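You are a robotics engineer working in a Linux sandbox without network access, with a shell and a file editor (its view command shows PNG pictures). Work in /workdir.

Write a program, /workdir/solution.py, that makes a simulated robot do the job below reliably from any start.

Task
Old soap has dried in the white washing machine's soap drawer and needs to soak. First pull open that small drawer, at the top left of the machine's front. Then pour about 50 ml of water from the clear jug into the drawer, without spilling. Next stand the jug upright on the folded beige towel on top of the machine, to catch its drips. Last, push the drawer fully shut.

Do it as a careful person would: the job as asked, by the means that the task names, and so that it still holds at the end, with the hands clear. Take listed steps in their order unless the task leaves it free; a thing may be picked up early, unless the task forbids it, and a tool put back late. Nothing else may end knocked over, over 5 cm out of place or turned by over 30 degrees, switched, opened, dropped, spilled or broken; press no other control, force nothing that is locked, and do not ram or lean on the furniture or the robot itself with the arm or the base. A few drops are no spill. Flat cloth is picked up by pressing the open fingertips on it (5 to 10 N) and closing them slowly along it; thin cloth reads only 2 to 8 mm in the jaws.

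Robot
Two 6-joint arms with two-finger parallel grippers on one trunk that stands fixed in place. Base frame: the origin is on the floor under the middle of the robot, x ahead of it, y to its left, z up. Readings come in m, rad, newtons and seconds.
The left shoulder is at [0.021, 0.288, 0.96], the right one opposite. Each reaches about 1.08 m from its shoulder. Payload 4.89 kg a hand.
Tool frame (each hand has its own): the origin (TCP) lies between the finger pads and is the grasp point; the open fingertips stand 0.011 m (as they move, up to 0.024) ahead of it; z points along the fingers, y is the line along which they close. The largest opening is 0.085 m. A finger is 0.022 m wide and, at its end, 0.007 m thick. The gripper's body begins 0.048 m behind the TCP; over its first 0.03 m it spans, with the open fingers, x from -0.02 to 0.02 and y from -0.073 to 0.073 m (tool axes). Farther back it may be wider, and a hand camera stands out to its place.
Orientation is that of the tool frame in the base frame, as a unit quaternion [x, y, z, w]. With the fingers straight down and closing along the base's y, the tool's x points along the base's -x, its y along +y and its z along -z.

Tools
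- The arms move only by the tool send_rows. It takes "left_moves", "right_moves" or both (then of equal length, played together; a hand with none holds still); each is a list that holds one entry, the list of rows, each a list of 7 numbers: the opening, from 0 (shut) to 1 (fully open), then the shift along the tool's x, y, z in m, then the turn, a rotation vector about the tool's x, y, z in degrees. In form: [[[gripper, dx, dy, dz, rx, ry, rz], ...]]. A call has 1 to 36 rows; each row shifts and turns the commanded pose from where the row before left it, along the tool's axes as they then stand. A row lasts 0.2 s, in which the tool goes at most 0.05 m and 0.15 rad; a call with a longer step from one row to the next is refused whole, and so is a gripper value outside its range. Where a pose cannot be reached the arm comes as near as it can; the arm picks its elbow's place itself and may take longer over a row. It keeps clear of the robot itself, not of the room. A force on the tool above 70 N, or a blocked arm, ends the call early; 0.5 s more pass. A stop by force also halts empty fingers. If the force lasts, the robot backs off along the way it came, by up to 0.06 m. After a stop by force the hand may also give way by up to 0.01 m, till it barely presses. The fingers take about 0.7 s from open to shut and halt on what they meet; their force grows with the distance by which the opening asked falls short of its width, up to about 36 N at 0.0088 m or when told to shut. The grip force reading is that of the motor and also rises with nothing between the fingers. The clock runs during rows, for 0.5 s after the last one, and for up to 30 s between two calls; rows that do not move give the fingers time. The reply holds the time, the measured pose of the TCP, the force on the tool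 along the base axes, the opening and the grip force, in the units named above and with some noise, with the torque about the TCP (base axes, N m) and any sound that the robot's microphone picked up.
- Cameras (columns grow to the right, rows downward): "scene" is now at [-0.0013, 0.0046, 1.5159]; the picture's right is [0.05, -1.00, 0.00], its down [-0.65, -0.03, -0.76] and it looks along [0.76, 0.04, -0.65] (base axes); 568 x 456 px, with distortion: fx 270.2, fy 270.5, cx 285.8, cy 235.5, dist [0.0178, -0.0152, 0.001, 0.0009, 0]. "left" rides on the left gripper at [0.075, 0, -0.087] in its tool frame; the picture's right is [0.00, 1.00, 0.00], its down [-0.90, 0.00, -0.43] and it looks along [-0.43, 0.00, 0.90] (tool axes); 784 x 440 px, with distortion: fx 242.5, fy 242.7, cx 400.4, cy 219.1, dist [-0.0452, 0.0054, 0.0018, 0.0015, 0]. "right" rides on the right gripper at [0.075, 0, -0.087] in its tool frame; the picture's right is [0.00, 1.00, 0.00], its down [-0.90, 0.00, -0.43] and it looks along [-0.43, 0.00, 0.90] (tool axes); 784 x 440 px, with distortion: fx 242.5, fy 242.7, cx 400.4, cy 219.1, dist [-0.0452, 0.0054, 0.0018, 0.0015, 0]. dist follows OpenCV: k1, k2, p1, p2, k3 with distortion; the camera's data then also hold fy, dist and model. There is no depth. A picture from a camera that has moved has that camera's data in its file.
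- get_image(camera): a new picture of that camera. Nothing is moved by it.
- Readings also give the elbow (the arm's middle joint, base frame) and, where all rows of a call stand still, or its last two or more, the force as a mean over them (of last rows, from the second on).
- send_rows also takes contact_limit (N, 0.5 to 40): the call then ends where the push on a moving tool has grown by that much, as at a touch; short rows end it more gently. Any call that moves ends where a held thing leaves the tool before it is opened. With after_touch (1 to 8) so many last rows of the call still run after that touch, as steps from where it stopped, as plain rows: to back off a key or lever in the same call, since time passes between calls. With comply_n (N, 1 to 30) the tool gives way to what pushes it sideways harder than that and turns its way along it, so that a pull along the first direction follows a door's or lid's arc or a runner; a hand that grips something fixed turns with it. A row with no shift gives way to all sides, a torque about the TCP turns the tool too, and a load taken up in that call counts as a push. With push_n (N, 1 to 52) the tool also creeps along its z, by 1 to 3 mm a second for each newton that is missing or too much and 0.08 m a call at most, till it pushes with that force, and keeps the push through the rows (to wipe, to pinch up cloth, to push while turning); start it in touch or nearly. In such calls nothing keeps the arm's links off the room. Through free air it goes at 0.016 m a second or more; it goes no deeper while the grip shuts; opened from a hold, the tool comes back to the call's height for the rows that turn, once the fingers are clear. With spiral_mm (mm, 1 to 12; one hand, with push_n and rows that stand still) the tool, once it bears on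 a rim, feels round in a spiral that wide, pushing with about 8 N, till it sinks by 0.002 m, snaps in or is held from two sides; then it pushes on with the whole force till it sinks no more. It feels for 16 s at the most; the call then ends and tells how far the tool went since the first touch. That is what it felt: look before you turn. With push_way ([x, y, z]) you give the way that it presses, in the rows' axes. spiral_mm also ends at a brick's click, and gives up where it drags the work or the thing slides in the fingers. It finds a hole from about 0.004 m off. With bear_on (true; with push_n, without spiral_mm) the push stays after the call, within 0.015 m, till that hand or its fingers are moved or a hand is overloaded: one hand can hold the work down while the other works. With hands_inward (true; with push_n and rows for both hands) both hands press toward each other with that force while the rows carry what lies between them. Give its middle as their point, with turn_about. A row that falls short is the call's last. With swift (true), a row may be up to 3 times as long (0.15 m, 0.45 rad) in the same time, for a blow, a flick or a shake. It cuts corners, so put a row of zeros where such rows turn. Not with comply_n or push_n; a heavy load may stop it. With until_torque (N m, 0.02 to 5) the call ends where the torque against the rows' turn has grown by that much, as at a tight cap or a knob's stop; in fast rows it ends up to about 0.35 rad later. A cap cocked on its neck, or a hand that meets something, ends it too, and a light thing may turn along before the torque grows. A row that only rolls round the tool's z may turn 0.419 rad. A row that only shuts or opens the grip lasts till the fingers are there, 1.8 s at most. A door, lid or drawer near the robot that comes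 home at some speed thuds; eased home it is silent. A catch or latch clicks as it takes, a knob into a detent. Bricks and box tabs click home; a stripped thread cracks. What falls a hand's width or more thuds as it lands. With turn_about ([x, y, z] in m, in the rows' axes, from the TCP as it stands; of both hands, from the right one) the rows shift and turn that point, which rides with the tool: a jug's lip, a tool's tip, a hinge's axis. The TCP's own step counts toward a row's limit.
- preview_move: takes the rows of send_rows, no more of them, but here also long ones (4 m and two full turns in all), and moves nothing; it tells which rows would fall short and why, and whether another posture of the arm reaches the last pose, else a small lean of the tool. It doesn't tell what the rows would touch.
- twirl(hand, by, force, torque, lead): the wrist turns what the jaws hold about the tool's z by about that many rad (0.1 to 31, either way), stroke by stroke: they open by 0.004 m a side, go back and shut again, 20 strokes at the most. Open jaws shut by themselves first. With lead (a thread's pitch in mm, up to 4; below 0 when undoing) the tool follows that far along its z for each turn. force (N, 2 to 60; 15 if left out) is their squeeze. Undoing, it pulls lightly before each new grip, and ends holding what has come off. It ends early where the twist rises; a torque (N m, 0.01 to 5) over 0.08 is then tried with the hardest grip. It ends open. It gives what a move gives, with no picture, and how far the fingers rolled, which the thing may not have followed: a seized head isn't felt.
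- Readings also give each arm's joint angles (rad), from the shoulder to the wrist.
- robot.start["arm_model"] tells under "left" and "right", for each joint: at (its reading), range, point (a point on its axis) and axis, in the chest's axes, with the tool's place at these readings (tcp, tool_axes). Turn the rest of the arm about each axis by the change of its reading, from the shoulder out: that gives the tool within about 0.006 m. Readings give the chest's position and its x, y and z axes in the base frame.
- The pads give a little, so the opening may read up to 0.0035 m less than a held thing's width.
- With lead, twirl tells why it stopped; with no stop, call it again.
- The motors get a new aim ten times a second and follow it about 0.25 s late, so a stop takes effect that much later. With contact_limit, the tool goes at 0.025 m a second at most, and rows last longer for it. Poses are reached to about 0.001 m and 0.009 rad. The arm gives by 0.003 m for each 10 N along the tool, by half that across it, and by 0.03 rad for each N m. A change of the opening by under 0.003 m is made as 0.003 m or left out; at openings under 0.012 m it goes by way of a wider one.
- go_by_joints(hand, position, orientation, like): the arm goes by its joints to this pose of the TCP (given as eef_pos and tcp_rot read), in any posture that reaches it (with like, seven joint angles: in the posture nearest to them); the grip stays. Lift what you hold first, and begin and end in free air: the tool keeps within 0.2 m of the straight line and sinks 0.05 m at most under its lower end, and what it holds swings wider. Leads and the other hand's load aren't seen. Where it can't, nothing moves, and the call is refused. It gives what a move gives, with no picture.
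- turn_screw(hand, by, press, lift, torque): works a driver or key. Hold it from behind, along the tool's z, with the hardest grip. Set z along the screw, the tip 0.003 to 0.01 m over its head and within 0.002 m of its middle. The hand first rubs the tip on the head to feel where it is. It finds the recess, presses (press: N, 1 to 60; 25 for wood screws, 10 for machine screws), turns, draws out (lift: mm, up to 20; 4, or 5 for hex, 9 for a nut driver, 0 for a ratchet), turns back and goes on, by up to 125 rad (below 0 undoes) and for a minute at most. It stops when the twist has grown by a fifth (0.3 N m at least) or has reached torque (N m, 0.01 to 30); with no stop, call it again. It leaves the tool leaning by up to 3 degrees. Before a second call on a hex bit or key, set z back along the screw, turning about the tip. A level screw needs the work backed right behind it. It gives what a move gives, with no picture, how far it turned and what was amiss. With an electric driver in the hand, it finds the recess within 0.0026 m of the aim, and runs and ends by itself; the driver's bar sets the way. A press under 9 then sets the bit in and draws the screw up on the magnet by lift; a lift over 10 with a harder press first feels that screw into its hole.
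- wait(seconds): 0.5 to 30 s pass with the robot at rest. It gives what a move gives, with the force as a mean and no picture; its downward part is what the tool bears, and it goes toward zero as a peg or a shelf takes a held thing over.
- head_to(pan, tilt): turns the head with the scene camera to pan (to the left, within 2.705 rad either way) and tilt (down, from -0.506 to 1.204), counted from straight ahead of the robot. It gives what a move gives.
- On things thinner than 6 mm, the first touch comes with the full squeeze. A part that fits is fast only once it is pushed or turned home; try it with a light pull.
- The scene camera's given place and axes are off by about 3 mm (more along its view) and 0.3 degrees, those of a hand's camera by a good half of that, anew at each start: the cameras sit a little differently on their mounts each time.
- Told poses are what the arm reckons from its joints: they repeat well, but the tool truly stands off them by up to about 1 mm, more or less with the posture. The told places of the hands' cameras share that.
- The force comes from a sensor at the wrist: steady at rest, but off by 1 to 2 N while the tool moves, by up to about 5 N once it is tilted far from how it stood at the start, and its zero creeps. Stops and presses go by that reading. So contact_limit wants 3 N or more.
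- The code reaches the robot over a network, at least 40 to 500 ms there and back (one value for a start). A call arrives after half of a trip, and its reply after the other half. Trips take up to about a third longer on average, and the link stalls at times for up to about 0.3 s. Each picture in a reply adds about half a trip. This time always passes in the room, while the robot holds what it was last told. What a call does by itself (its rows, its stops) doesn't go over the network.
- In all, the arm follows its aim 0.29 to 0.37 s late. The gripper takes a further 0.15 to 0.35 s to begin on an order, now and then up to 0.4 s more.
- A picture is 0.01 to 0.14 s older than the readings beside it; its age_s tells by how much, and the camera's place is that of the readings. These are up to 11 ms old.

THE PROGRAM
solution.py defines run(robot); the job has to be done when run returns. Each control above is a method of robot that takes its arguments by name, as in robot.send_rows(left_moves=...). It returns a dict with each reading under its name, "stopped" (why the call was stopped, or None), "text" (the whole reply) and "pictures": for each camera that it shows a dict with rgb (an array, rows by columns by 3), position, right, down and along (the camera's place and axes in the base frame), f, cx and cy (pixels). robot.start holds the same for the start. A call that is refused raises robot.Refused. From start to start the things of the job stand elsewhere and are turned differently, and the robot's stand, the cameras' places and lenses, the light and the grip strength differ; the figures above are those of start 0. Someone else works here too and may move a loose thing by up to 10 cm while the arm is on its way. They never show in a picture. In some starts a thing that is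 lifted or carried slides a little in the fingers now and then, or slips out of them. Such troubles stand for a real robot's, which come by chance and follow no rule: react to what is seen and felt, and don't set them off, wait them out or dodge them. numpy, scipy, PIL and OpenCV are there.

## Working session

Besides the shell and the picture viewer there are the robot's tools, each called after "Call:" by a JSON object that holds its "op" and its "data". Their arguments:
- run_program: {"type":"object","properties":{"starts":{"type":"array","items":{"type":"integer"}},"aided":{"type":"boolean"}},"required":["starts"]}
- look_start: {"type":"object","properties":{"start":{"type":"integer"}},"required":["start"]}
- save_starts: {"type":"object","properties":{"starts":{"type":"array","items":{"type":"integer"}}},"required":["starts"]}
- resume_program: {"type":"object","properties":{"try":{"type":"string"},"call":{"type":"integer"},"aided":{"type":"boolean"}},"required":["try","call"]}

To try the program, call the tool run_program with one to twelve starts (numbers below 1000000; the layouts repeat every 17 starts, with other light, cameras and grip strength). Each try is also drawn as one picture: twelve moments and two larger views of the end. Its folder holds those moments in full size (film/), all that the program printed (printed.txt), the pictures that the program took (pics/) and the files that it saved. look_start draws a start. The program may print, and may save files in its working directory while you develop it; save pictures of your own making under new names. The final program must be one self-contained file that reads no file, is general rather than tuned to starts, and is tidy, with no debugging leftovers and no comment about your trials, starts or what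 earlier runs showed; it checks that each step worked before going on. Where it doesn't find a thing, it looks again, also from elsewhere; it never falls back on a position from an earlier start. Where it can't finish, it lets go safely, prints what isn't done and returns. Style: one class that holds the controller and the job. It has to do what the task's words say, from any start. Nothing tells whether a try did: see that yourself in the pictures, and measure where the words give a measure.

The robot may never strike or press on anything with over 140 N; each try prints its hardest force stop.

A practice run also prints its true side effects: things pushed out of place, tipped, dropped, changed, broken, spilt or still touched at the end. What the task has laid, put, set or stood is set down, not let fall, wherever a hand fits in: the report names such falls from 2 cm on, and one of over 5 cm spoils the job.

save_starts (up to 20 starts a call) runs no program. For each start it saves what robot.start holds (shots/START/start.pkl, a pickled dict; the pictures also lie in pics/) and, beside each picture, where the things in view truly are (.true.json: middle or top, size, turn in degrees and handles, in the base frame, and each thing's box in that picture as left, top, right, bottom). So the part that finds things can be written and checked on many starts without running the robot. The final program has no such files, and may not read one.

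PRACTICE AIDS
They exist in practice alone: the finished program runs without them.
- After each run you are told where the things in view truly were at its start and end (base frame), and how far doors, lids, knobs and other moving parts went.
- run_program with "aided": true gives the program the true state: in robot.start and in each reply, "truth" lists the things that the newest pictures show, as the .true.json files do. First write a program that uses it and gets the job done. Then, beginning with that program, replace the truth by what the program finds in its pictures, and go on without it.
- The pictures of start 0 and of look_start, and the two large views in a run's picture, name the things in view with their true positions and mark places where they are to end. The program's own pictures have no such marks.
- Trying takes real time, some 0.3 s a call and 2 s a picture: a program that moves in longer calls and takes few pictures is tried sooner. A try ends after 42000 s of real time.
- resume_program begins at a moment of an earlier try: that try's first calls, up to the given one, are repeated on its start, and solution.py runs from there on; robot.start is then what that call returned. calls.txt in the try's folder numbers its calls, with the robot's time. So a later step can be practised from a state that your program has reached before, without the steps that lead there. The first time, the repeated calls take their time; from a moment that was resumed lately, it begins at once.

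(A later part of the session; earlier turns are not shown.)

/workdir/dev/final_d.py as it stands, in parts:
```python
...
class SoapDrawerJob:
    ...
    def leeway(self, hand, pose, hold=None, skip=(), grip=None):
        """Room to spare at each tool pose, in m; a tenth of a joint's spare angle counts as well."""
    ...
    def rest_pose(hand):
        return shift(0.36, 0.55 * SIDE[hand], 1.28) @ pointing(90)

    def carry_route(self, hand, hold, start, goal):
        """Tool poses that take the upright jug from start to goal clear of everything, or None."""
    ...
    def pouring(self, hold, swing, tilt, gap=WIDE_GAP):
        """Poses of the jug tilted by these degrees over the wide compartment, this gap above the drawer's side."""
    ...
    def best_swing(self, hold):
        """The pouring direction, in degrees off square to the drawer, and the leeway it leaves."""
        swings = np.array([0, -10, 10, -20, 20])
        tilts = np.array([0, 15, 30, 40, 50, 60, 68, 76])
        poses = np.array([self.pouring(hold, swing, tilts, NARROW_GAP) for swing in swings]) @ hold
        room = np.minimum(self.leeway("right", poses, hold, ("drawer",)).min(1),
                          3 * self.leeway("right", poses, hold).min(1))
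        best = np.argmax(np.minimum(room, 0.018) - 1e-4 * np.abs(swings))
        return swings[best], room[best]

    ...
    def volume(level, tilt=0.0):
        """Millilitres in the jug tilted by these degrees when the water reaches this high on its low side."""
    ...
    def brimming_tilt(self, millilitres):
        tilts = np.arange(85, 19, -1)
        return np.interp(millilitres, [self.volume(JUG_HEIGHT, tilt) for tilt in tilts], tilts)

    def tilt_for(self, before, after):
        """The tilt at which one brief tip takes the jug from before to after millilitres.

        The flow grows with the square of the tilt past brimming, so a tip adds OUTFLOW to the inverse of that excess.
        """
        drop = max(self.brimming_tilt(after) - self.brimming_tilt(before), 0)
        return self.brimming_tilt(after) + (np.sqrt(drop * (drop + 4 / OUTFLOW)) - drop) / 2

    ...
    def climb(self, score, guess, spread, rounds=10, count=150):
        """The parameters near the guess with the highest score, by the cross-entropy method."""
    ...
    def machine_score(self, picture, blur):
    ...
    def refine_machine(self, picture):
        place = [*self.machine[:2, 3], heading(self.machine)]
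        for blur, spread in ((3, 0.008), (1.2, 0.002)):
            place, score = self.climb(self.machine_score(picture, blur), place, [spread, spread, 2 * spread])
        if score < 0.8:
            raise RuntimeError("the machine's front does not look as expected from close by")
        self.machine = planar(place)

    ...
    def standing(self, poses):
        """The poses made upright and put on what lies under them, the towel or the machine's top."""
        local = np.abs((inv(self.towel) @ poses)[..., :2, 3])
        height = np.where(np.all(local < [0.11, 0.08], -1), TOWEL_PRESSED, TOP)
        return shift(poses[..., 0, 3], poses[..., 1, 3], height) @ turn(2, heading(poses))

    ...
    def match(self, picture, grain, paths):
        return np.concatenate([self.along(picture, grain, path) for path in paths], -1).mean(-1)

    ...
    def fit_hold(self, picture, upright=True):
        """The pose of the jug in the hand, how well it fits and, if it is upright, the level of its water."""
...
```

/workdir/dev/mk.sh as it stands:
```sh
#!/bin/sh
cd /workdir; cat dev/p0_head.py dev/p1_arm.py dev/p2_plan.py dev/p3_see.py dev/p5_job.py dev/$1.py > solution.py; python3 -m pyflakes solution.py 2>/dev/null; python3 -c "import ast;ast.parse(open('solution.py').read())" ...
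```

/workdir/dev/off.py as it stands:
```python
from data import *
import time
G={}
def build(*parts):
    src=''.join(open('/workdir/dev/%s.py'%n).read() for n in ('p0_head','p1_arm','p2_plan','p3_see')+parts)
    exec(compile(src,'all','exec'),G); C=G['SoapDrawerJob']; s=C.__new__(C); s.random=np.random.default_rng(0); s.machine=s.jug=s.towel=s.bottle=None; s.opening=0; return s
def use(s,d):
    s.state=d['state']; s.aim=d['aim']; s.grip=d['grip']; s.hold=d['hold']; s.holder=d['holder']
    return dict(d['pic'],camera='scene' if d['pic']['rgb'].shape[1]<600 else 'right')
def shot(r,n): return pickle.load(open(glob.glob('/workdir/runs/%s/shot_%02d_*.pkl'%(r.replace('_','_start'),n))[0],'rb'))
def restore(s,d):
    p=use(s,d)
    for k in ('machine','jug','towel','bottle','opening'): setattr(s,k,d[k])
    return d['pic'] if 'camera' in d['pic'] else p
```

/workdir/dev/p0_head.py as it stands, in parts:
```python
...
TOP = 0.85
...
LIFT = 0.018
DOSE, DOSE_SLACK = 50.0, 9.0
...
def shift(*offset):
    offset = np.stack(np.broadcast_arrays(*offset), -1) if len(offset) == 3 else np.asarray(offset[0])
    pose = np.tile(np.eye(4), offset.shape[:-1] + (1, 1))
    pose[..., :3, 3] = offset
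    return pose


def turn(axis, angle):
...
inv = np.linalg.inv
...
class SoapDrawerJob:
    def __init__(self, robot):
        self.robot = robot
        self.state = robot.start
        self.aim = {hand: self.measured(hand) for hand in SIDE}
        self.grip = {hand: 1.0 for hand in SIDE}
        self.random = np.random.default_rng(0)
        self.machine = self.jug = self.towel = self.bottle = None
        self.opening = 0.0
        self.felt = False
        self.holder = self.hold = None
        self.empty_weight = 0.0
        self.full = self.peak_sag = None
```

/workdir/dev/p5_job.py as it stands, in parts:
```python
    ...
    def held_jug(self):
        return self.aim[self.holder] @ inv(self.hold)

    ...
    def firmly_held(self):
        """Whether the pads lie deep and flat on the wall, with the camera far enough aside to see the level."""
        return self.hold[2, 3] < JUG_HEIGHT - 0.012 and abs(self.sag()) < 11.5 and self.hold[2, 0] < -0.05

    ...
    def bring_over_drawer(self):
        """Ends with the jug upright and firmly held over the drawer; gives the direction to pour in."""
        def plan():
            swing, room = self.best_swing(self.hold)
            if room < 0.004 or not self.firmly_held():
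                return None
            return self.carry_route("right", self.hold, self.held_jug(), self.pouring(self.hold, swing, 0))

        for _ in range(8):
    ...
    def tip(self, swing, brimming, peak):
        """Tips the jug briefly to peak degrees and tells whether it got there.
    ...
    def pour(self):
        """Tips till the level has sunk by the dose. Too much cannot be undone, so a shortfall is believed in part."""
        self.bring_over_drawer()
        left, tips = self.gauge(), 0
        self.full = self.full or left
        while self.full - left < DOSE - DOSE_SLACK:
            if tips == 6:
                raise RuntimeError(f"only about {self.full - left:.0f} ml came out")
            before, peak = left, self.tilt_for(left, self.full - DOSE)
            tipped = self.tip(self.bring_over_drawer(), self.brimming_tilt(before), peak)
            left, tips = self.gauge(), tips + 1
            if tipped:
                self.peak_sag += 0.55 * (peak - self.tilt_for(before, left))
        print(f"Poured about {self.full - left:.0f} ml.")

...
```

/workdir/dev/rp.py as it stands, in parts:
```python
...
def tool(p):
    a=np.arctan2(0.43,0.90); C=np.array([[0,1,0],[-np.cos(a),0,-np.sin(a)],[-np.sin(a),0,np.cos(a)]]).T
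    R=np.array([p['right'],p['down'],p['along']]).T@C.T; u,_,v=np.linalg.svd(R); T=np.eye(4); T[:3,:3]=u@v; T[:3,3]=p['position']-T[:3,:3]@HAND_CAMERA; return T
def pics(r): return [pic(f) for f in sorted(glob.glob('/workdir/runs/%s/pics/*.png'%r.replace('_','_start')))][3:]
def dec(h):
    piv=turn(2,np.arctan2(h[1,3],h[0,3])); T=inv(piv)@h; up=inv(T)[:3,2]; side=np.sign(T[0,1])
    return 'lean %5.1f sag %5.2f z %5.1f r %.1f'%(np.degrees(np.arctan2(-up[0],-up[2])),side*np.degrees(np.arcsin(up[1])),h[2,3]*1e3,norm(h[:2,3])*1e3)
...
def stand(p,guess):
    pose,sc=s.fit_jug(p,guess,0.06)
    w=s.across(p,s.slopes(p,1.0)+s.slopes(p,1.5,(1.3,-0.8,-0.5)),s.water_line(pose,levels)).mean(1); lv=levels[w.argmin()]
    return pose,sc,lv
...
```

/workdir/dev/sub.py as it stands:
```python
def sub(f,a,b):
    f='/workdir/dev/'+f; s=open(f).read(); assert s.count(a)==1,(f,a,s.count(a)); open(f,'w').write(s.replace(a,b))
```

Call:
{"op": "run_program", "data": {"starts": [69,70,71,72,73,74]}}

```text
start 69: the program ran to its end; ended at 254 s after 136 calls; force stops 0; side effects: none; picture: runs/029_start69/film.png
truly, at the start (base frame, m): washing machine soap drawer middle [0.685, 0.151, 0.77], slid to 0.0 (shut 0.0, open 0.2); water jug middle [0.794, 0.14, 0.93], turned -81.0 degrees; folded hand towel middle [0.786, -0.084, 0.878], turned 22.0 degrees
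truly, at the end (base frame, m): washing machine soap drawer middle [0.685, 0.151, 0.77], slid to 0.0 (shut 0.0, open 0.2); water jug middle [0.801, -0.066, 0.975], turned -141.0 degrees; folded hand towel middle [0.786, -0.084, 0.872], turned 22.0 degrees; microwave power dial middle [0.4, 0.702, 1.045], turned to 180.0 degrees (shut 0.0, open 180.0); aired towel middle [0.641, 0.75, 1.188], its own corners [[0.658, 0.617, 1.076], [0.636, 0.879, 1.079], [0.627, 0.873, 1.081], [0.651, 0.622, 1.084]], 7% lying open; microwave timer dial middle [0.4, 0.702, 0.948], turned to -0.0 degrees (shut 0.0, open 300.0); microwave door middle [0.168, 0.703, 0.992], turned to 0.0 degrees (shut 0.0, open 100.0)
truly, parts that move: washing machine soap drawer slides from 0 (shut) to 200 (open) mm: 0 at the start, 0 to 181 on the way, 0 at the end; microwave power dial turns from 0 (shut) to 180 (open) degrees: 180 at the start, 180 to 180 on the way, 180 at the end; microwave timer dial turns from 0 (shut) to 300 (open) degrees: -0 at the start, -0 to -0 on the way, -0 at the end; microwave door turns from 0 (shut) to 100 (open) degrees: 0 at the start, 0 to 0 on the way, 0 at the end; washing machine program dial turns from 0 (shut) to 315 (open) degrees: -0 at the start, -0 to -0 on the way, -0 at the end; washing machine power button slides from 0 (shut) to 2 (open) mm: -0 at the start, -0 to -0 on the way, -0 at the end; washing machine door turns from 0 (shut) to 130 (open) degrees: 0 at the start, 0 to 0 on the way, 0 at the end; washing machine start button slides from 0 (shut) to 2 (open) mm: -0 at the start, -0 to -0 on the way, -0 at the end
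Poured about 48 ml.

start 70: the program ran to its end; ended at 198 s after 100 calls; force stops 0; side effects: none; picture: runs/029_start70/film.png
truly, at the start (base frame, m): washing machine soap drawer middle [0.746, -0.005, 0.77], slid to 0.0 (shut 0.0, open 0.2); water jug middle [0.767, -0.142, 0.93], turned -51.0 degrees; folded hand towel middle [0.793, -0.41, 0.878], turned -7.0 degrees; microwave power dial middle [0.596, 0.598, 1.045], turned to 180.0 degrees (shut 0.0, open 180.0)
truly, at the end (base frame, m): washing machine soap drawer middle [0.746, -0.005, 0.77], slid to 0.0 (shut 0.0, open 0.2); water jug middle [0.766, -0.397, 0.975], turned -27.0 degrees; folded hand towel middle [0.793, -0.41, 0.872], turned -7.0 degrees; microwave door middle [0.372, 0.652, 0.992], turned to 0.0 degrees (shut 0.0, open 100.0); microwave power dial middle [0.596, 0.598, 1.045], turned to 180.0 degrees (shut 0.0, open 180.0); microwave timer dial middle [0.596, 0.598, 0.948], turned to -0.0 degrees (shut 0.0, open 300.0)
truly, parts that move: washing machine soap drawer slides from 0 (shut) to 200 (open) mm: 0 at the start, 0 to 180.7 on the way, 0 at the end; microwave power dial turns from 0 (shut) to 180 (open) degrees: 180 at the start, 180 to 180 on the way, 180 at the end; microwave door turns from 0 (shut) to 100 (open) degrees: 0 at the start, 0 to 0 on the way, 0 at the end; microwave timer dial turns from 0 (shut) to 300 (open) degrees: -0 at the start, -0 to -0 on the way, -0 at the end; washing machine program dial turns from 0 (shut) to 315 (open) degrees: -0 at the start, -0 to -0 on the way, -0 at the end; washing machine power button slides from 0 (shut) to 2 (open) mm: -0 at the start, -0 to -0 on the way, -0 at the end; washing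 machine door turns from 0 (shut) to 130 (open) degrees: 0 at the start, 0 to 0 on the way, 0 at the end; washing machine start button slides from 0 (shut) to 2 (open) mm: -0 at the start, -0 to -0 on the way, -0 at the end
Poured about 46 ml.

start 71: the program ran to its end; ended at 216 s after 112 calls; force stops 0; side effects: none; picture: runs/029_start71/film.png
truly, at the start (base frame, m): washing machine soap drawer middle [0.712, 0.093, 0.77], slid to 0.0 (shut 0.0, open 0.2); water jug middle [0.766, 0.132, 0.93], turned -111.0 degrees; folded hand towel middle [0.78, -0.229, 0.878], turned -153.0 degrees; washing machine program dial middle [0.62, -0.088, 0.776], turned to -0.0 degrees (shut 0.0, open 315.0); washing machine power button middle [0.629, -0.243, 0.76], slid to -0.0 (shut 0.0, open 0.002); washing machine start button middle [0.629, -0.348, 0.76], slid to -0.0 (shut 0.0, open 0.002)
truly, at the end (base frame, m): washing machine soap drawer middle [0.712, 0.093, 0.77], slid to 0.0 (shut 0.0, open 0.2); water jug middle [0.798, -0.218, 0.974], turned -151.0 degrees; folded hand towel middle [0.78, -0.229, 0.872], turned -153.0 degrees; microwave power dial middle [0.491, 0.673, 1.045], turned to 180.0 degrees (shut 0.0, open 180.0); microwave door middle [0.261, 0.701, 0.992], turned to 0.0 degrees (shut 0.0, open 100.0); microwave timer dial middle [0.491, 0.673, 0.948], turned to -0.0 degrees (shut 0.0, open 300.0); aired towel middle [0.736, 0.693, 1.188], its own corners [[0.738, 0.559, 1.076], [0.746, 0.821, 1.079], [0.736, 0.816, 1.081], [0.732, 0.565, 1.084]], 7% lying open
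truly, parts that move: washing machine soap drawer slides from 0 (shut) to 200 (open) mm: 0 at the start, 0 to 180.5 on the way, 0 at the end; washing machine program dial turns from 0 (shut) to 315 (open) degrees: -0 at the start, -0 to -0 on the way, -0 at the end; washing machine power button slides from 0 (shut) to 2 (open) mm: -0 at the start, -0 to -0 on the way, -0 at the end; washing machine start button slides from 0 (shut) to 2 (open) mm: -0 at the start, -0 to -0 on the way, -0 at the end; microwave power dial turns from 0 (shut) to 180 (open) degrees: 180 at the start, 180 to 180 on the way, 180 at the end; microwave door turns from 0 (shut) to 100 (open) degrees: 0 at the start, 0 to 0 on the way, 0 at the end; microwave timer dial turns from 0 (shut) to 300 (open) degrees: -0 at the start, -0 to -0 on the way, -0 at the end; washing machine door turns from 0 (shut) to 130 (open) degrees: 0 at the start, 0 to 0 on the way, 0 at the end
Poured about 50 ml.

start 72: the program ran to its end; ended at 222 s after 114 calls; force stops 0; side effects: none; picture: runs/029_start72/film.png
truly, at the start (base frame, m): washing machine soap drawer middle [0.724, 0.02, 0.77], slid to 0.0 (shut 0.0, open 0.2); water jug middle [0.759, 0.019, 0.93], turned 17.0 degrees; folded hand towel middle [0.752, -0.302, 0.878], turned 29.0 degrees; washing machine program dial middle [0.619, -0.153, 0.776], turned to -0.0 degrees (shut 0.0, open 315.0); washing machine power button middle [0.615, -0.308, 0.76], slid to -0.0 (shut 0.0, open 0.002)
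truly, at the end (base frame, m): washing machine soap drawer middle [0.724, 0.02, 0.77], slid to 0.0 (shut 0.0, open 0.2); water jug middle [0.719, -0.289, 0.975], turned -23.0 degrees; folded hand towel middle [0.752, -0.302, 0.872], turned 29.0 degrees; microwave power dial middle [0.552, 0.617, 1.045], turned to 180.0 degrees (shut 0.0, open 180.0); microwave door middle [0.325, 0.662, 0.992], turned to 0.0 degrees (shut 0.0, open 100.0); microwave timer dial middle [0.552, 0.617, 0.948], turned to -0.0 degrees (shut 0.0, open 300.0)
truly, parts that move: washing machine soap drawer slides from 0 (shut) to 200 (open) mm: 0 at the start, 0 to 180.7 on the way, 0 at the end; washing machine program dial turns from 0 (shut) to 315 (open) degrees: -0 at the start, -0 to -0 on the way, -0 at the end; washing machine power button slides from 0 (shut) to 2 (open) mm: -0 at the start, -0 to -0 on the way, -0 at the end; microwave power dial turns from 0 (shut) to 180 (open) degrees: 180 at the start, 180 to 180 on the way, 180 at the end; microwave door turns from 0 (shut) to 100 (open) degrees: 0 at the start, 0 to 0 on the way, 0 at the end; microwave timer dial turns from 0 (shut) to 300 (open) degrees: -0 at the start, -0 to -0 on the way, -0 at the end; washing machine door turns from 0 (shut) to 130 (open) degrees: 0 at the start, 0 to 0 on the way, 0 at the end; washing machine start button slides from 0 (shut) to 2 (open) mm: -0 at the start, -0 to -0 on the way, -0 at the end
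Poured about 49 ml.

start 73: the program ran to its end; ended at 209 s after 103 calls; force stops 0; side effects: none; picture: runs/029_start73/film.png
truly, at the start (base frame, m): washing machine soap drawer middle [0.732, 0.176, 0.77], slid to 0.0 (shut 0.0, open 0.2); water jug middle [0.751, 0.084, 0.93], turned 55.0 degrees; folded hand towel middle [0.803, -0.239, 0.878], turned -178.0 degrees; microwave power dial middle [0.493, 0.749, 1.045], turned to 180.0 degrees (shut 0.0, open 180.0); washing machine power button middle [0.66, -0.162, 0.76], slid to -0.0 (shut 0.0, open 0.002)
truly, at the end (base frame, m): washing machine soap drawer middle [0.732, 0.176, 0.77], slid to 0.0 (shut 0.0, open 0.2); water jug middle [0.797, -0.23, 0.974], turned -20.0 degrees; folded hand towel middle [0.803, -0.239, 0.872], turned -178.0 degrees; microwave power dial middle [0.493, 0.749, 1.045], turned to 180.0 degrees (shut 0.0, open 180.0); microwave door middle [0.262, 0.769, 0.992], turned to 0.0 degrees (shut 0.0, open 100.0); microwave timer dial middle [0.493, 0.749, 0.948], turned to -0.0 degrees (shut 0.0, open 300.0); aired towel middle [0.737, 0.776, 1.188], its own corners [[0.743, 0.643, 1.076], [0.743, 0.905, 1.079], [0.733, 0.9, 1.081], [0.737, 0.648, 1.084]], 7% lying open
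truly, parts that move: washing machine soap drawer slides from 0 (shut) to 200 (open) mm: 0 at the start, 0 to 181 on the way, 0 at the end; microwave power dial turns from 0 (shut) to 180 (open) degrees: 180 at the start, 180 to 180 on the way, 180 at the end; washing machine power button slides from 0 (shut) to 2 (open) mm: -0 at the start, -0 to -0 on the way, -0 at the end; microwave door turns from 0 (shut) to 100 (open) degrees: 0 at the start, 0 to 0 on the way, 0 at the end; microwave timer dial turns from 0 (shut) to 300 (open) degrees: -0 at the start, -0 to -0 on the way, -0 at the end; washing machine start button slides from 0 (shut) to 2 (open) mm: -0 at the start, -0 to -0 on the way, -0 at the end; tumble dryer water tank slides from 0 (shut) to 200 (open) mm: 0 at the start, 0 to 0 on the way, 0 at the end; washing machine program dial turns from 0 (shut) to 315 (open) degrees: -0 at the start, -0 to -0 on the way, -0 at the end
Poured about 48 ml.

start 74: the program ran to its end; ended at 202 s after 101 calls; force stops 0; side effects: none; picture: runs/029_start74/film.png
truly, at the start (base frame, m): washing machine soap drawer middle [0.714, 0.155, 0.77], slid to 0.0 (shut 0.0, open 0.2); water jug middle [0.842, 0.137, 0.93], turned 9.0 degrees; folded hand towel middle [0.813, -0.14, 0.878], turned 65.0 degrees; washing machine program dial middle [0.623, -0.026, 0.776], turned to -0.0 degrees (shut 0.0, open 315.0); washing machine power button middle [0.631, -0.181, 0.76], slid to -0.0 (shut 0.0, open 0.002); microwave power dial middle [0.493, 0.736, 1.045], turned to 180.0 degrees (shut 0.0, open 180.0); washing machine start button middle [0.631, -0.286, 0.76], slid to -0.0 (shut 0.0, open 0.002); microwave timer dial middle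 [0.493, 0.736, 0.948], turned to -0.0 degrees (shut 0.0, open 300.0)
truly, at the end (base frame, m): washing machine soap drawer middle [0.714, 0.155, 0.77], slid to -0.0 (shut 0.0, open 0.2); water jug middle [0.805, -0.13, 0.975], turned -70.0 degrees; folded hand towel middle [0.813, -0.14, 0.872], turned 65.0 degrees; microwave power dial middle [0.493, 0.736, 1.045], turned to 180.0 degrees (shut 0.0, open 180.0); microwave door middle [0.264, 0.763, 0.992], turned to 0.0 degrees (shut 0.0, open 100.0); microwave timer dial middle [0.493, 0.736, 0.948], turned to -0.0 degrees (shut 0.0, open 300.0); aired towel middle [0.738, 0.755, 1.188], its own corners [[0.74, 0.621, 1.076], [0.749, 0.883, 1.079], [0.739, 0.878, 1.081], [0.734, 0.627, 1.084]], 7% lying open
truly, parts that move: washing machine soap drawer slides from 0 (shut) to 200 (open) mm: 0 at the start, 0 to 180.7 on the way, -0 at the end; washing machine program dial turns from 0 (shut) to 315 (open) degrees: -0 at the start, -0 to -0 on the way, -0 at the end; washing machine power button slides from 0 (shut) to 2 (open) mm: -0 at the start, -0 to -0 on the way, -0 at the end; microwave power dial turns from 0 (shut) to 180 (open) degrees: 180 at the start, 180 to 180 on the way, 180 at the end; washing machine start button slides from 0 (shut) to 2 (open) mm: -0 at the start, -0 to -0 on the way, -0 at the end; microwave timer dial turns from 0 (shut) to 300 (open) degrees: -0 at the start, -0 to -0 on the way, -0 at the end; microwave door turns from 0 (shut) to 100 (open) degrees: 0 at the start, 0 to 0 on the way, 0 at the end; washing machine door turns from 0 (shut) to 130 (open) degrees: 0 at the start, 0 to 0 on the way, 0 at the end
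Poured about 48 ml.
```

```bash
cd /workdir; for s in 69 71 72; do echo "== $s"; awk '{printf "%s%s ", ($4=="get_image"?"P":($4=="wait"?"w":"m")), int($2)}' runs/029_start$s/calls.txt; echo; ls runs/029_start$s/pics | grep png | sed 's/.png//;s/_right/r/;s/_scene/s/;s/_left/l/' | tr '\n' ' '; echo; done
python3 - <<'EOF'
import cv2,numpy as np,glob
rows=[]
for s in (69,71,72):
    fs=sorted(glob.glob('runs/029_start%d/pics/*_right.png'%s))[5:21]
    ims=[]
    for f in fs:
        im=cv2.resize(cv2.imread(f)[:360,150:600],(200,160),interpolation=cv2.INTER_AREA); cv2.putText(im,'%d/%s'%(s,f.split('/')[-1][:3]),(3,14),0,0.5,(0,255,255),1); ims.append(im)
    rows+= [np.hstack(ims[:8]),np.hstack(ims[8:16])]
cv2.imwrite('/tmp/f.png',np.vstack(rows))
EOF
```

```text
== 69
m2 m6 m7 P7 P8 m11 m14 P14 m15 P15 m20 m21 m24 m25 m28 m30 m32 m34 m38 P39 m40 m42 m44 m47 m48 m50 m51 P52 m54 P54 m57 P57 m61 P61 m62 m65 P65 m67 w68 m70 m72 w73 P73 m78 m81 m86 w87 P87 w89 P89 w91 P91 w94 P94 w96 P96 w98 P98 m101 w102 P102 m104 w106 P106 m108 w109 P109 m112 w113 P113 m116 w117 P117 m119 w121 P121 m125 m128 m132 P132 m135 m139 m144 w145 w146 P146 w148 P148 w150 P151 m155 m158 m162 P162 m165 m170 m174 w175 w176 P176 w178 P178 w180 P180 m186 m191 m195 m200 w201 P201 P202 w204 m206 w207 m208 w209 m212 m213 m215 P215 m218 P218 m223 P223 m227 m230 m232 m236 m240 m244 m245 m246 m248 P248 m251 m254 
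000l 000r 000s 005s 006s 010r 012r 026r 036r 038r 041r 043r 047r 054r 061r 063r 066r 068r 070r 073r 076r 080r 083r 087r 090r 094r 099r 106r 109r 111r 116r 123r 125r 128r 136r 137s 147r 149r 151s 162r 
== 71
m3 m7 m8 P8 P9 m12 m15 P15 m16 P16 m20 m22 m25 m26 m28 m31 m33 m35 m39 P40 m42 m43 m46 m49 m50 m51 m53 P53 m56 P56 m59 P59 m62 P62 m63 m67 P67 m68 w69 m72 m73 w74 P75 m80 m84 w85 P86 m88 w90 P90 m92 w93 P94 w96 P96 w98 P98 w100 P101 m105 m108 m112 P112 m115 m120 m124 w125 w126 P126 w128 P129 w131 P131 m136 m140 m145 m149 m152 w153 P153 P154 m158 w159 P159 P160 w162 m164 w165 m166 w167 m168 w169 m173 m174 m177 P177 m180 P180 m184 P184 m188 m191 m193 m197 m201 m205 m206 m208 m210 P210 m213 m215 
000l 000r 000s 005s 006s 010r 012r 026r 036r 038r 041r 043r 047r 054r 060r 063r 067r 069r 072r 074r 080r 088r 090r 092r 102r 103s 106r 107s 119r 122r 124s 136r 
== 72
m3 m6 m7 P7 P8 m13 P13 m14 P14 m18 m20 m23 m24 m26 m29 m31 m33 m37 P37 m39 m40 m43 m46 m47 m48 m50 P50 m52 P52 m55 P55 m58 P58 m59 m62 P62 m64 w65 m67 m69 w70 P70 m75 m80 w81 P81 w83 P83 w85 P86 w88 P88 m92 m95 m99 P99 m102 m106 m111 w112 w113 P113 w115 P115 w117 P117 m121 m124 m128 P128 m131 m135 m140 w141 w142 P142 w144 P144 w146 P146 m151 m155 m159 m163 m167 w169 P169 P170 w171 m174 w175 m176 w177 m178 w179 m182 m183 m186 P186 m188 P188 m192 P192 m196 m199 m201 m205 m209 m212 m214 m215 m217 P217 m221 
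000l 000r 000s 005s 006s 008r 011r 025r 035r 037r 040r 042r 046r 053r 059r 061r 063r 066r 071r 079r 081r 084r 089r 096r 099r 101r 110r 111s 123r 125r 128s 140r 
```

View /tmp/f.png

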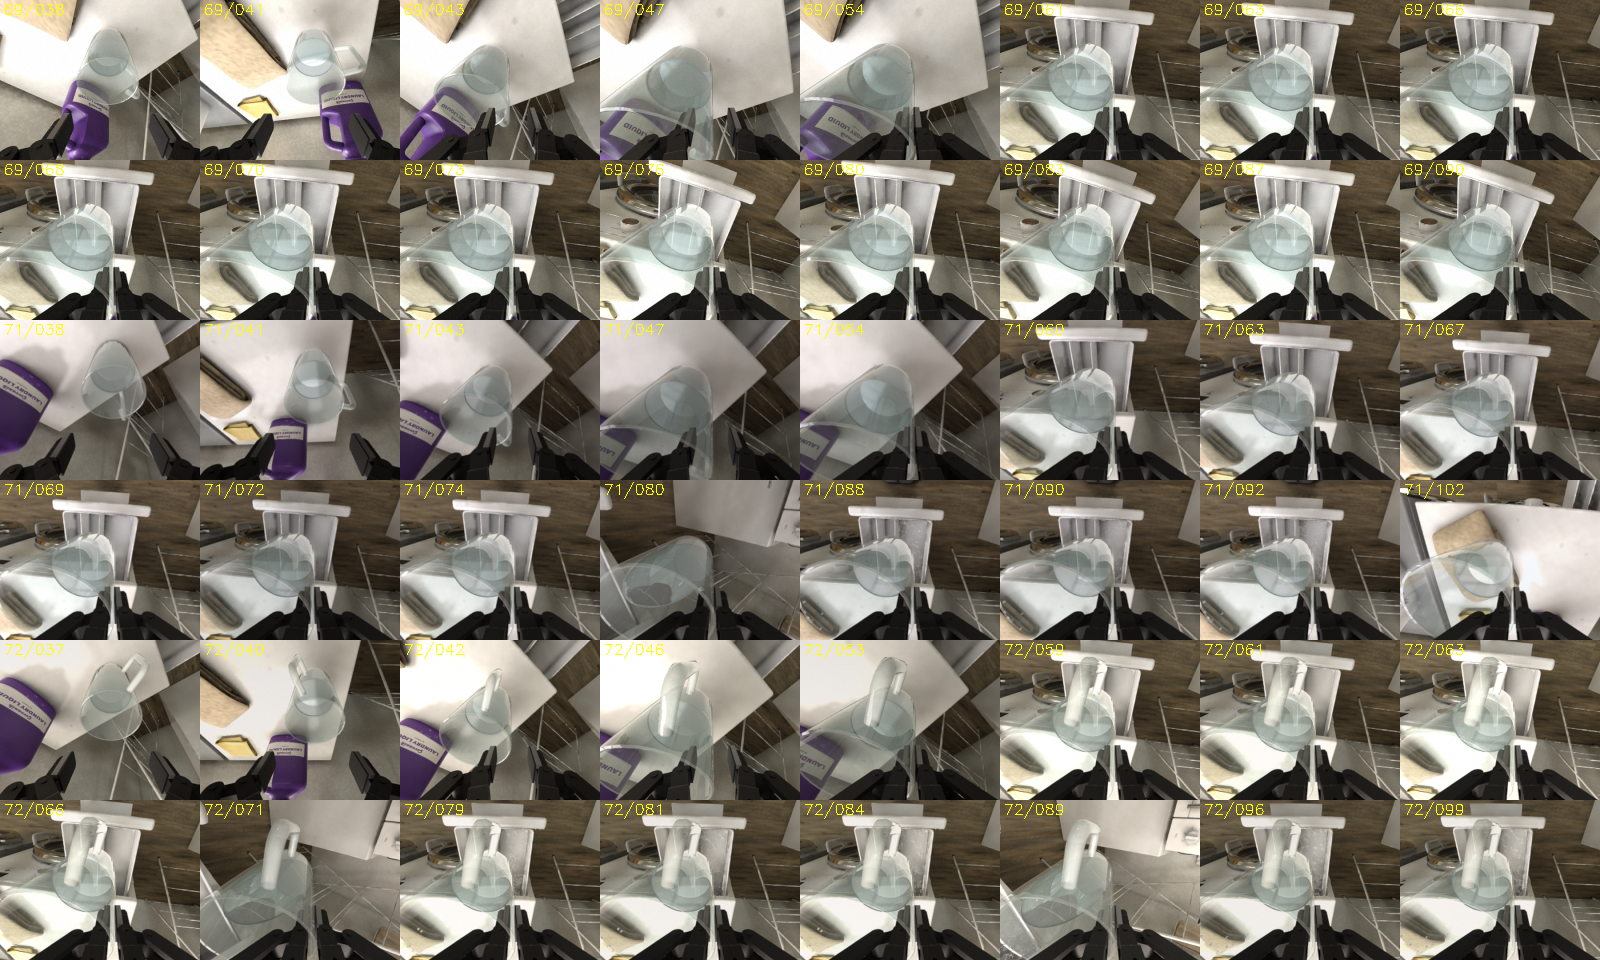

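```bash
cd /workdir/dev && cat > rp6.py <<'EOF'
from rp import *
planar,grid,NARROW_GAP=G['planar'],G['grid'],G['NARROW_GAP']
D={'029_69':((0.794,0.14),(0.786,-0.084),(0.801,-0.066)),'029_70':((0.767,-0.142),(0.793,-0.41),(0.766,-0.397)),'029_71':((0.766,0.132),(0.78,-0.229),(0.798,-0.218)),
   '029_72':((0.759,0.019),(0.752,-0.302),(0.719,-0.289)),'029_73':((0.751,0.084),(0.803,-0.239),(0.797,-0.23)),'029_74':((0.842,0.137),(0.813,-0.14),(0.805,-0.13))}
if len(sys.argv)>1 and sys.argv[1].startswith('{'): D=eval(sys.argv.pop(1))
for run in sys.argv[1:]:
    jug,towel,end=D[run]
    P=pics(run); R=[p for p in P if p['camera']=='right']; s.towel=shift(*towel,TOP); print('==',run)
    if run=='029_69':
        places = grid(np.arange(0.4, 0.95, 0.02), np.arange(-0.3, 0.45, 0.02), np.radians(np.arange(-21, 22, 3)))
        g=places[np.argmax(s.machine_score(P[0],3)(places))]; s.machine=planar(s.climb(s.machine_score(P[0],1.5),g,[0.012,0.012,0.03])[0]); s.refine_machine(R[0]); s.opening=0.18; s.grip={'right':0,'left':1}
    o=[]
    for p in R[4:6]:
        pose,sc,lv=stand(p,shift(*jug,TOP)); o.append('%.0f(%.2f)'%(s.volume(lv),sc))
    p=R[7]; pose,sc,lv=stand(p,s.standing(pose)); print(' before',o)
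    s.holder='right'; s.hold=inv(shift(0,0,LIFT)@s.standing(pose)@turn(2,np.radians(-81)))@tool(R[8]); last=None
    for p in R[8:-3]:
        s.aim={'right':tool(p),'left':s.rest_pose('left')}; up=s.held_jug()[2,2]>0.9
        pose,sc,lv=s.fit_hold(p,up); s.hold=inv(pose)@s.aim['right']; e=''
        if run=='029_69':
            swings = np.array([0, -10, 10, -20, 20]); tilts = np.array([0, 15, 30, 40, 50, 60, 68, 76])
            poses = np.array([s.pouring(s.hold, swing, tilts, NARROW_GAP) for swing in swings]) @ s.hold
            e=np.round(1e3*np.minimum(s.leeway("right", poses, s.hold, ("drawer",)).min(1),3 * s.leeway("right", poses, s.hold).min(1)),1)
        print(' ',p['n'],'%.2f'%sc,'%.0f ml'%s.volume(lv) if up else 'pause ',dec(s.hold),e)
    o=[]
    for p in R[-3:-1]:
        pose,sc,lv=stand(p,shift(*end,TOP)); o.append('%.0f(%.2f)'%(s.volume(lv),sc))
    print(' after',o)
EOF
export OMP_NUM_THREADS=1; (python3 rp6.py 029_69 029_70 029_73 > /tmp/a.txt &  python3 rp6.py 029_71 029_72 029_74 > /tmp/b.txt; wait); cat /tmp/a.txt /tmp/b.txt
```

```text
== 029_69
 before ['459(0.70)', '467(0.73)']
  54 0.80 452 ml lean  12.7 sag -2.93 z 133.8 r 50.3 [-19.1 -10.7 -34.4   8.3 -42.4]
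  61 0.60 459 ml lean  12.6 sag -2.65 z 133.8 r 49.7 [-19.6 -11.  -34.8   8.3 -42.6]
  63 0.61 459 ml lean  12.6 sag -2.61 z 133.8 r 49.6 [-19.7 -11.1 -34.9   8.3 -42.6]
  66 0.62 459 ml lean  12.6 sag -2.62 z 133.8 r 49.6 [-19.6 -11.  -34.8   8.3 -42.6]
  68 0.61 450 ml lean  12.2 sag -1.96 z 132.4 r 48.3 [-24.  -13.5 -37.2   3.9 -43.8]
  70 0.61 450 ml lean  12.2 sag -1.93 z 132.5 r 48.3 [-23.7 -13.3 -37.1   3.8 -43.7]
  73 0.61 450 ml lean  12.2 sag -1.95 z 132.5 r 48.4 [-23.6 -13.2 -37.    4.3 -43.7]
  76 0.57 461 ml lean  12.6 sag -2.84 z 133.7 r 49.6 [-19.4 -10.9 -34.6   8.3 -42.5]
  80 0.60 448 ml lean  12.1 sag -1.65 z 132.4 r 48.1 [-24.1 -13.5 -37.2  -1.  -43.8]
  83 0.60 460 ml lean  12.6 sag -2.83 z 133.7 r 49.6 [-19.4 -10.9 -34.6   8.3 -42.5]
  87 0.59 446 ml lean  11.9 sag -1.52 z 132.2 r 48.0 [-25.2 -15.  -37.6  -4.7 -44.1]
  90 0.62 458 ml lean  12.5 sag -2.83 z 133.8 r 49.6 [-19.4 -10.9 -34.6   8.3 -42.5]
  94 0.61 459 ml lean  12.4 sag -2.91 z 133.6 r 49.6 [-19.8 -11.1 -35.    8.3 -42.6]
  99 0.67 pause  lean  12.1 sag -0.89 z 133.8 r 49.9 [-10.4  -5.1 -26.6   5.2 -33.7]
  106 0.60 412 ml lean  11.5 sag -1.48 z 134.1 r 50.0 [-10.9  -3.5 -27.1   8.2 -34.4]
  109 0.60 411 ml lean  11.4 sag -1.51 z 134.0 r 50.0 [-11.1  -3.7 -27.2   8.3 -34.6]
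  111 0.60 411 ml lean  11.4 sag -1.53 z 134.0 r 50.0 [-11.4  -4.  -27.5   8.3 -34.9]
  116 0.68 pause  lean  11.3 sag -0.91 z 133.9 r 50.0 [ -8.8  -1.5 -25.2   4.7 -32. ]
  123 0.56 402 ml lean   7.3 sag -4.20 z 134.9 r 50.7 [-18.2 -10.2 -33.6   8.4 -42.2]
  125 0.57 403 ml lean   7.4 sag -4.21 z 135.1 r 50.7 [-18.7 -10.5 -34.    8.4 -42.3]
  128 0.56 402 ml lean   7.4 sag -4.23 z 135.0 r 50.5 [-19.4 -10.9 -34.6   8.3 -42.5]
  136 0.66 390 ml lean   4.1 sag -3.02 z 137.6 r 50.9 [-14.3  -6.8 -30.1   8.7 -38.2]
 after ['401(0.73)', '407(0.72)']
== 029_70
 before ['525(0.84)', '528(0.84)']
  53 0.72 522 ml lean  13.9 sag -1.20 z 135.6 r 48.7 
  60 0.56 524 ml lean  13.4 sag -1.16 z 135.5 r 48.7 
  62 0.56 524 ml lean  13.4 sag -1.16 z 135.5 r 48.7 
  65 0.56 523 ml lean  13.4 sag -1.15 z 135.5 r 48.7 
  67 0.56 524 ml lean  13.4 sag -1.15 z 135.5 r 48.7 
  73 0.65 pause  lean  13.5 sag -0.71 z 135.9 r 49.0 
  81 0.58 476 ml lean  13.2 sag -1.05 z 135.6 r 48.7 
  83 0.61 476 ml lean  13.2 sag -1.08 z 135.6 r 48.7 
  85 0.60 477 ml lean  13.2 sag -1.08 z 135.6 r 48.8 
  96 0.48 478 ml lean  13.4 sag -0.99 z 135.7 r 48.7 
 after ['480(0.68)', '481(0.70)']
== 029_73
 before ['558(0.79)', '560(0.90)']
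  55 0.74 550 ml lean  12.7 sag -2.97 z 137.2 r 49.7 
  61 0.52 553 ml lean   7.8 sag -2.15 z 140.7 r 50.3 
  64 0.54 556 ml lean   7.8 sag -2.11 z 141.3 r 50.8 
  67 0.53 554 ml lean   7.7 sag -2.13 z 141.3 r 50.9 
  69 0.53 555 ml lean   7.7 sag -2.07 z 141.3 r 50.9 
  71 0.53 555 ml lean   7.7 sag -2.10 z 141.3 r 50.8 
  75 0.62 pause  lean   7.6 sag -0.77 z 140.5 r 50.1 
  83 0.50 506 ml lean   6.6 sag -1.98 z 141.5 r 51.0 
  85 0.50 505 ml lean   6.5 sag -2.10 z 141.5 r 50.9 
  88 0.49 505 ml lean   6.5 sag -2.12 z 141.6 r 51.1 
  99 0.44 590 ml lean   2.0 sag -2.21 z 143.2 r 51.3 
 after ['506(0.73)', '512(0.65)']
== 029_71
 before ['521(0.85)', '525(0.83)']
  54 0.63 511 ml lean  13.7 sag -1.22 z 137.4 r 49.9 
  60 0.60 519 ml lean   9.3 sag -4.48 z 138.3 r 49.4 
  63 0.63 519 ml lean   5.9 sag -4.00 z 140.1 r 49.6 
  67 0.57 521 ml lean   5.9 sag -3.78 z 140.4 r 49.6 
  69 0.58 521 ml lean   5.9 sag -3.76 z 140.5 r 49.6 
  72 0.56 521 ml lean   5.9 sag -3.80 z 140.4 r 49.6 
  74 0.57 522 ml lean   5.9 sag -3.78 z 140.4 r 49.7 
  80 0.65 pause  lean   3.6 sag -1.46 z 140.9 r 49.4 
  88 0.52 470 ml lean   2.0 sag -2.96 z 141.7 r 50.1 
  90 0.53 470 ml lean   2.0 sag -2.97 z 141.7 r 50.1 
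  92 0.54 470 ml lean   2.0 sag -2.96 z 141.7 r 50.0 
  102 0.63 482 ml lean   1.1 sag -2.23 z 146.0 r 50.1 
  106 0.65 468 ml lean  -0.0 sag -1.84 z 146.6 r 50.5 
 after ['475(0.67)', '471(0.70)']
== 029_72
 before ['473(0.75)', '480(0.81)']
  53 0.62 470 ml lean  10.2 sag -4.23 z 138.3 r 49.8 
  59 0.52 474 ml lean  10.0 sag -4.20 z 138.2 r 49.4 
  61 0.53 474 ml lean  10.0 sag -4.18 z 138.2 r 49.4 
  63 0.51 474 ml lean  10.0 sag -4.20 z 138.3 r 49.4 
  66 0.53 475 ml lean  10.0 sag -4.20 z 138.2 r 49.3 
  71 0.54 pause  lean   9.7 sag -1.14 z 138.1 r 49.1 
  79 0.55 434 ml lean   9.5 sag -1.22 z 139.0 r 49.4 
  81 0.54 433 ml lean   9.5 sag -1.53 z 138.4 r 49.1 
  84 0.54 434 ml lean   9.5 sag -1.53 z 138.5 r 49.2 
  89 0.58 pause  lean   9.6 sag -1.00 z 138.3 r 49.1 
  96 0.51 425 ml lean   9.5 sag -1.19 z 139.0 r 49.5 
  99 0.51 426 ml lean   9.4 sag -1.29 z 139.0 r 49.4 
  101 0.50 425 ml lean   9.4 sag -1.43 z 138.8 r 49.4 
  110 0.61 423 ml lean   9.5 sag -1.89 z 138.1 r 48.9 
 after ['422(0.72)', '427(0.76)']
== 029_74
 before ['475(0.76)', '470(0.77)']
  54 0.58 460 ml lean  23.5 sag -1.06 z 133.6 r 50.4 
  61 0.63 462 ml lean  23.2 sag -1.13 z 133.1 r 49.7 
  63 0.63 462 ml lean  23.2 sag -1.14 z 133.1 r 49.7 
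  66 0.63 462 ml lean  23.2 sag -1.13 z 133.1 r 49.7 
  68 0.63 462 ml lean  23.3 sag -1.12 z 133.1 r 49.6 
  74 0.54 pause  lean  23.2 sag -0.39 z 133.4 r 50.0 
  82 0.60 414 ml lean  22.8 sag -0.74 z 133.0 r 49.4 
  84 0.60 414 ml lean  22.8 sag -0.77 z 132.9 r 49.3 
  86 0.60 414 ml lean  22.8 sag -0.71 z 133.0 r 49.3 
  96 0.55 412 ml lean  20.1 sag -1.19 z 132.0 r 50.0 
 after ['411(0.69)', '412(0.72)']
```

```bash
cd /workdir/dev && sed -i 's/np.radians(-81)/np.radians(99)/' rp6.py && OMP_NUM_THREADS=1 python3 rp6.py 029_69
```

```text
== 029_69
 before ['459(0.70)', '467(0.73)']
  54 0.80 452 ml lean  12.7 sag -2.93 z 133.8 r 50.3 [23.8 15.7 23.8  8.3 19.2]
  61 0.60 459 ml lean  12.6 sag -2.65 z 133.8 r 49.7 [23.9  9.9 23.9  8.3 18.7]
  63 0.61 459 ml lean  12.6 sag -2.61 z 133.8 r 49.6 [23.9  9.1 23.9  8.3 18.6]
  66 0.62 459 ml lean  12.6 sag -2.62 z 133.8 r 49.6 [23.9  9.4 23.9  8.3 18.7]
  68 0.61 450 ml lean  12.2 sag -1.96 z 132.4 r 48.3 [11.3 -7.9 24.2  3.9 16.9]
  70 0.61 450 ml lean  12.2 sag -1.93 z 132.5 r 48.3 [11.3 -8.  24.2  3.8 16.9]
  73 0.61 450 ml lean  12.2 sag -1.95 z 132.5 r 48.4 [11.8 -7.5 24.2  4.3 16.9]
  76 0.57 461 ml lean  12.6 sag -2.84 z 133.7 r 49.6 [23.8 12.3 23.8  8.3 19. ]
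  80 0.60 448 ml lean  12.1 sag -1.65 z 132.4 r 48.1 [  7.2 -12.5  24.2  -1.   16.4]
  83 0.60 460 ml lean  12.6 sag -2.83 z 133.7 r 49.6 [23.8 12.4 23.8  8.3 18.9]
  87 0.59 446 ml lean  11.9 sag -1.52 z 132.2 r 48.0 [  5.  -15.   24.3  -4.7  15.9]
  90 0.62 458 ml lean  12.5 sag -2.83 z 133.8 r 49.6 [23.8 12.5 23.8  8.3 18.8]
  94 0.61 459 ml lean  12.4 sag -2.91 z 133.6 r 49.6 [23.9 13.4 23.9  8.3 18.8]
  99 0.67 pause  lean  12.1 sag -0.89 z 133.8 r 49.9 [14.8 -5.1 23.3  5.2 16.3]
  106 0.60 412 ml lean  11.5 sag -1.48 z 134.1 r 50.0 [23.4  4.8 23.4  8.2 16.2]
  109 0.60 411 ml lean  11.4 sag -1.51 z 134.0 r 50.0 [23.4  5.2 23.4  8.3 16.2]
  111 0.60 411 ml lean  11.4 sag -1.53 z 134.0 r 50.0 [23.4  5.2 23.4  8.3 16.2]
  116 0.68 pause  lean  11.3 sag -0.91 z 133.9 r 50.0 [19.7 -1.3 23.3  4.7 15.3]
  123 0.56 402 ml lean   7.3 sag -4.20 z 134.9 r 50.7 [23.8 20.4 23.8  8.4 15.7]
  125 0.57 403 ml lean   7.4 sag -4.21 z 135.1 r 50.7 [23.8 20.4 23.8  8.4 15.7]
  128 0.56 402 ml lean   7.4 sag -4.23 z 135.0 r 50.5 [23.8 20.3 23.8  8.3 15.7]
  136 0.66 390 ml lean   4.1 sag -3.02 z 137.6 r 50.9 [23.5 20.2 21.8  8.7 11.4]
 after ['401(0.73)', '407(0.72)']
```

```bash
cd /workdir/dev && diff <(cat p0_head.py p1_arm.py p2_plan.py p3_see.py p5_job.py tail.py) final_d.py && cat > e32.py <<'EOF'
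from sub import sub
sub('p0_head.py', '        self.full = self.peak_sag = None\n', '        self.full = self.peak_sag = self.swing = None\n')
sub('p2_plan.py', '''        """The pouring direction, in degrees off square to the drawer, and the leeway it leaves."""
''', '''        """The pouring direction, in degrees off square to the drawer, and its leeway. One that serves is kept."""
''')
sub('p2_plan.py', '''        best = np.argmax(np.minimum(room, 0.018) - 1e-4 * np.abs(swings))
''', '''        kept = (swings == self.swing) & (room > 0.012)
        best = np.argmax(kept + np.minimum(room, 0.018) - 1e-4 * np.abs(swings))
''')
sub('p5_job.py', '''            swing, room = self.best_swing(self.hold)
            if room < 0.004 or not self.firmly_held():
                return None
            return self.carry_route("right", self.hold, self.held_jug(), self.pouring(self.hold, swing, 0))
''', '''            self.swing, room = self.best_swing(self.hold)
            if room < 0.004 or not self.firmly_held():
                return None
            return self.carry_route("right", self.hold, self.held_jug(), self.pouring(self.hold, self.swing, 0))
''')
sub('p5_job.py', '''        """Tips till the level has sunk by the dose. Too much cannot be undone, so a shortfall is believed in part."""
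''', '''        """Tips till the level has sunk by the dose. Too much cannot be undone, so a shortfall is believed in part.

        One that was read with the jug askew in the fingers is read again once it is gripped anew.
        """
''')
sub('p5_job.py', '''            before, peak = left, self.tilt_for(left, self.full - DOSE)
            tipped = self.tip(self.bring_over_drawer(), self.brimming_tilt(before), peak)
''', '''            before, peak, trusted = left, self.tilt_for(left, self.full - DOSE), self.firmly_held()
            swing = self.bring_over_drawer()
            tipped = trusted and self.tip(swing, self.brimming_tilt(before), peak)
''')
EOF
python3 e32.py && cd /workdir && dev/mk.sh tail && diff dev/final_d.py solution.py; python3 -c "import solution"; awk 'length>120' solution.py | wc -l
python3 -W error -c "
import numpy as np
s=np.array([0,-10,10]); print(np.__version__, (s==None)&(s>-20), ((s==np.int64(10))&(s>0))+0.5)"
python3 - <<'EOF'
import glob,re
o=[]
for f in sorted(glob.glob('/workdir/runs/0[12]*/printed.txt')):
    w=None
    for l in open(f):
        m=re.match(r'\s+weight \S+ \((\S+)\) grip (\S+)',l)
        if m and float(m.group(2))>1: w=float(m.group(1))
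        if l.startswith('< gauge') and w: o.append((round(w/9.81e-3-float(l.split()[2])))); break
print('load minus gauged water, g:',o)
EOF
```

```text
 1191  6873 60373 solution.py
115c115
<         self.full = self.peak_sag = None
---
>         self.full = self.peak_sag = self.swing = None
343c343
<         """The pouring direction, in degrees off square to the drawer, and the leeway it leaves."""
---
>         """The pouring direction, in degrees off square to the drawer, and its leeway. One that serves is kept."""
349c349,350
<         best = np.argmax(np.minimum(room, 0.018) - 1e-4 * np.abs(swings))
---
>         kept = (swings == self.swing) & (room > 0.012)
>         best = np.argmax(kept + np.minimum(room, 0.018) - 1e-4 * np.abs(swings))
1043c1044
<             swing, room = self.best_swing(self.hold)
---
>             self.swing, room = self.best_swing(self.hold)
1046c1047
<             return self.carry_route("right", self.hold, self.held_jug(), self.pouring(self.hold, swing, 0))
---
>             return self.carry_route("right", self.hold, self.held_jug(), self.pouring(self.hold, self.swing, 0))
1107c1108,1111
<         """Tips till the level has sunk by the dose. Too much cannot be undone, so a shortfall is believed in part."""
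---
>         """Tips till the level has sunk by the dose. Too much cannot be undone, so a shortfall is believed in part.
> 
>         One that was read with the jug askew in the fingers is read again once it is gripped anew.
>         """
1114,1115c1118,1120
<             before, peak = left, self.tilt_for(left, self.full - DOSE)
<             tipped = self.tip(self.bring_over_drawer(), self.brimming_tilt(before), peak)
---
>             before, peak, trusted = left, self.tilt_for(left, self.full - DOSE), self.firmly_held()
>             swing = self.bring_over_drawer()
>             tipped = trusted and self.tip(swing, self.brimming_tilt(before), peak)
0
2.3.5 [False False False] [0.5 0.5 1.5]
load minus gauged water, g: [161, 183, 103, 268, 261, 135, 105, 191, 264, 132, 248, 225, 223, 101, 272, 206, 152, 226, 168, 259, 289, 244, 193, 200, 281, 173, 184, 130, 161, 123, 248, 177, 161, 158, 205, 174, 144, 99, 216, 131, 236, 270, 142, 255, 145]
```

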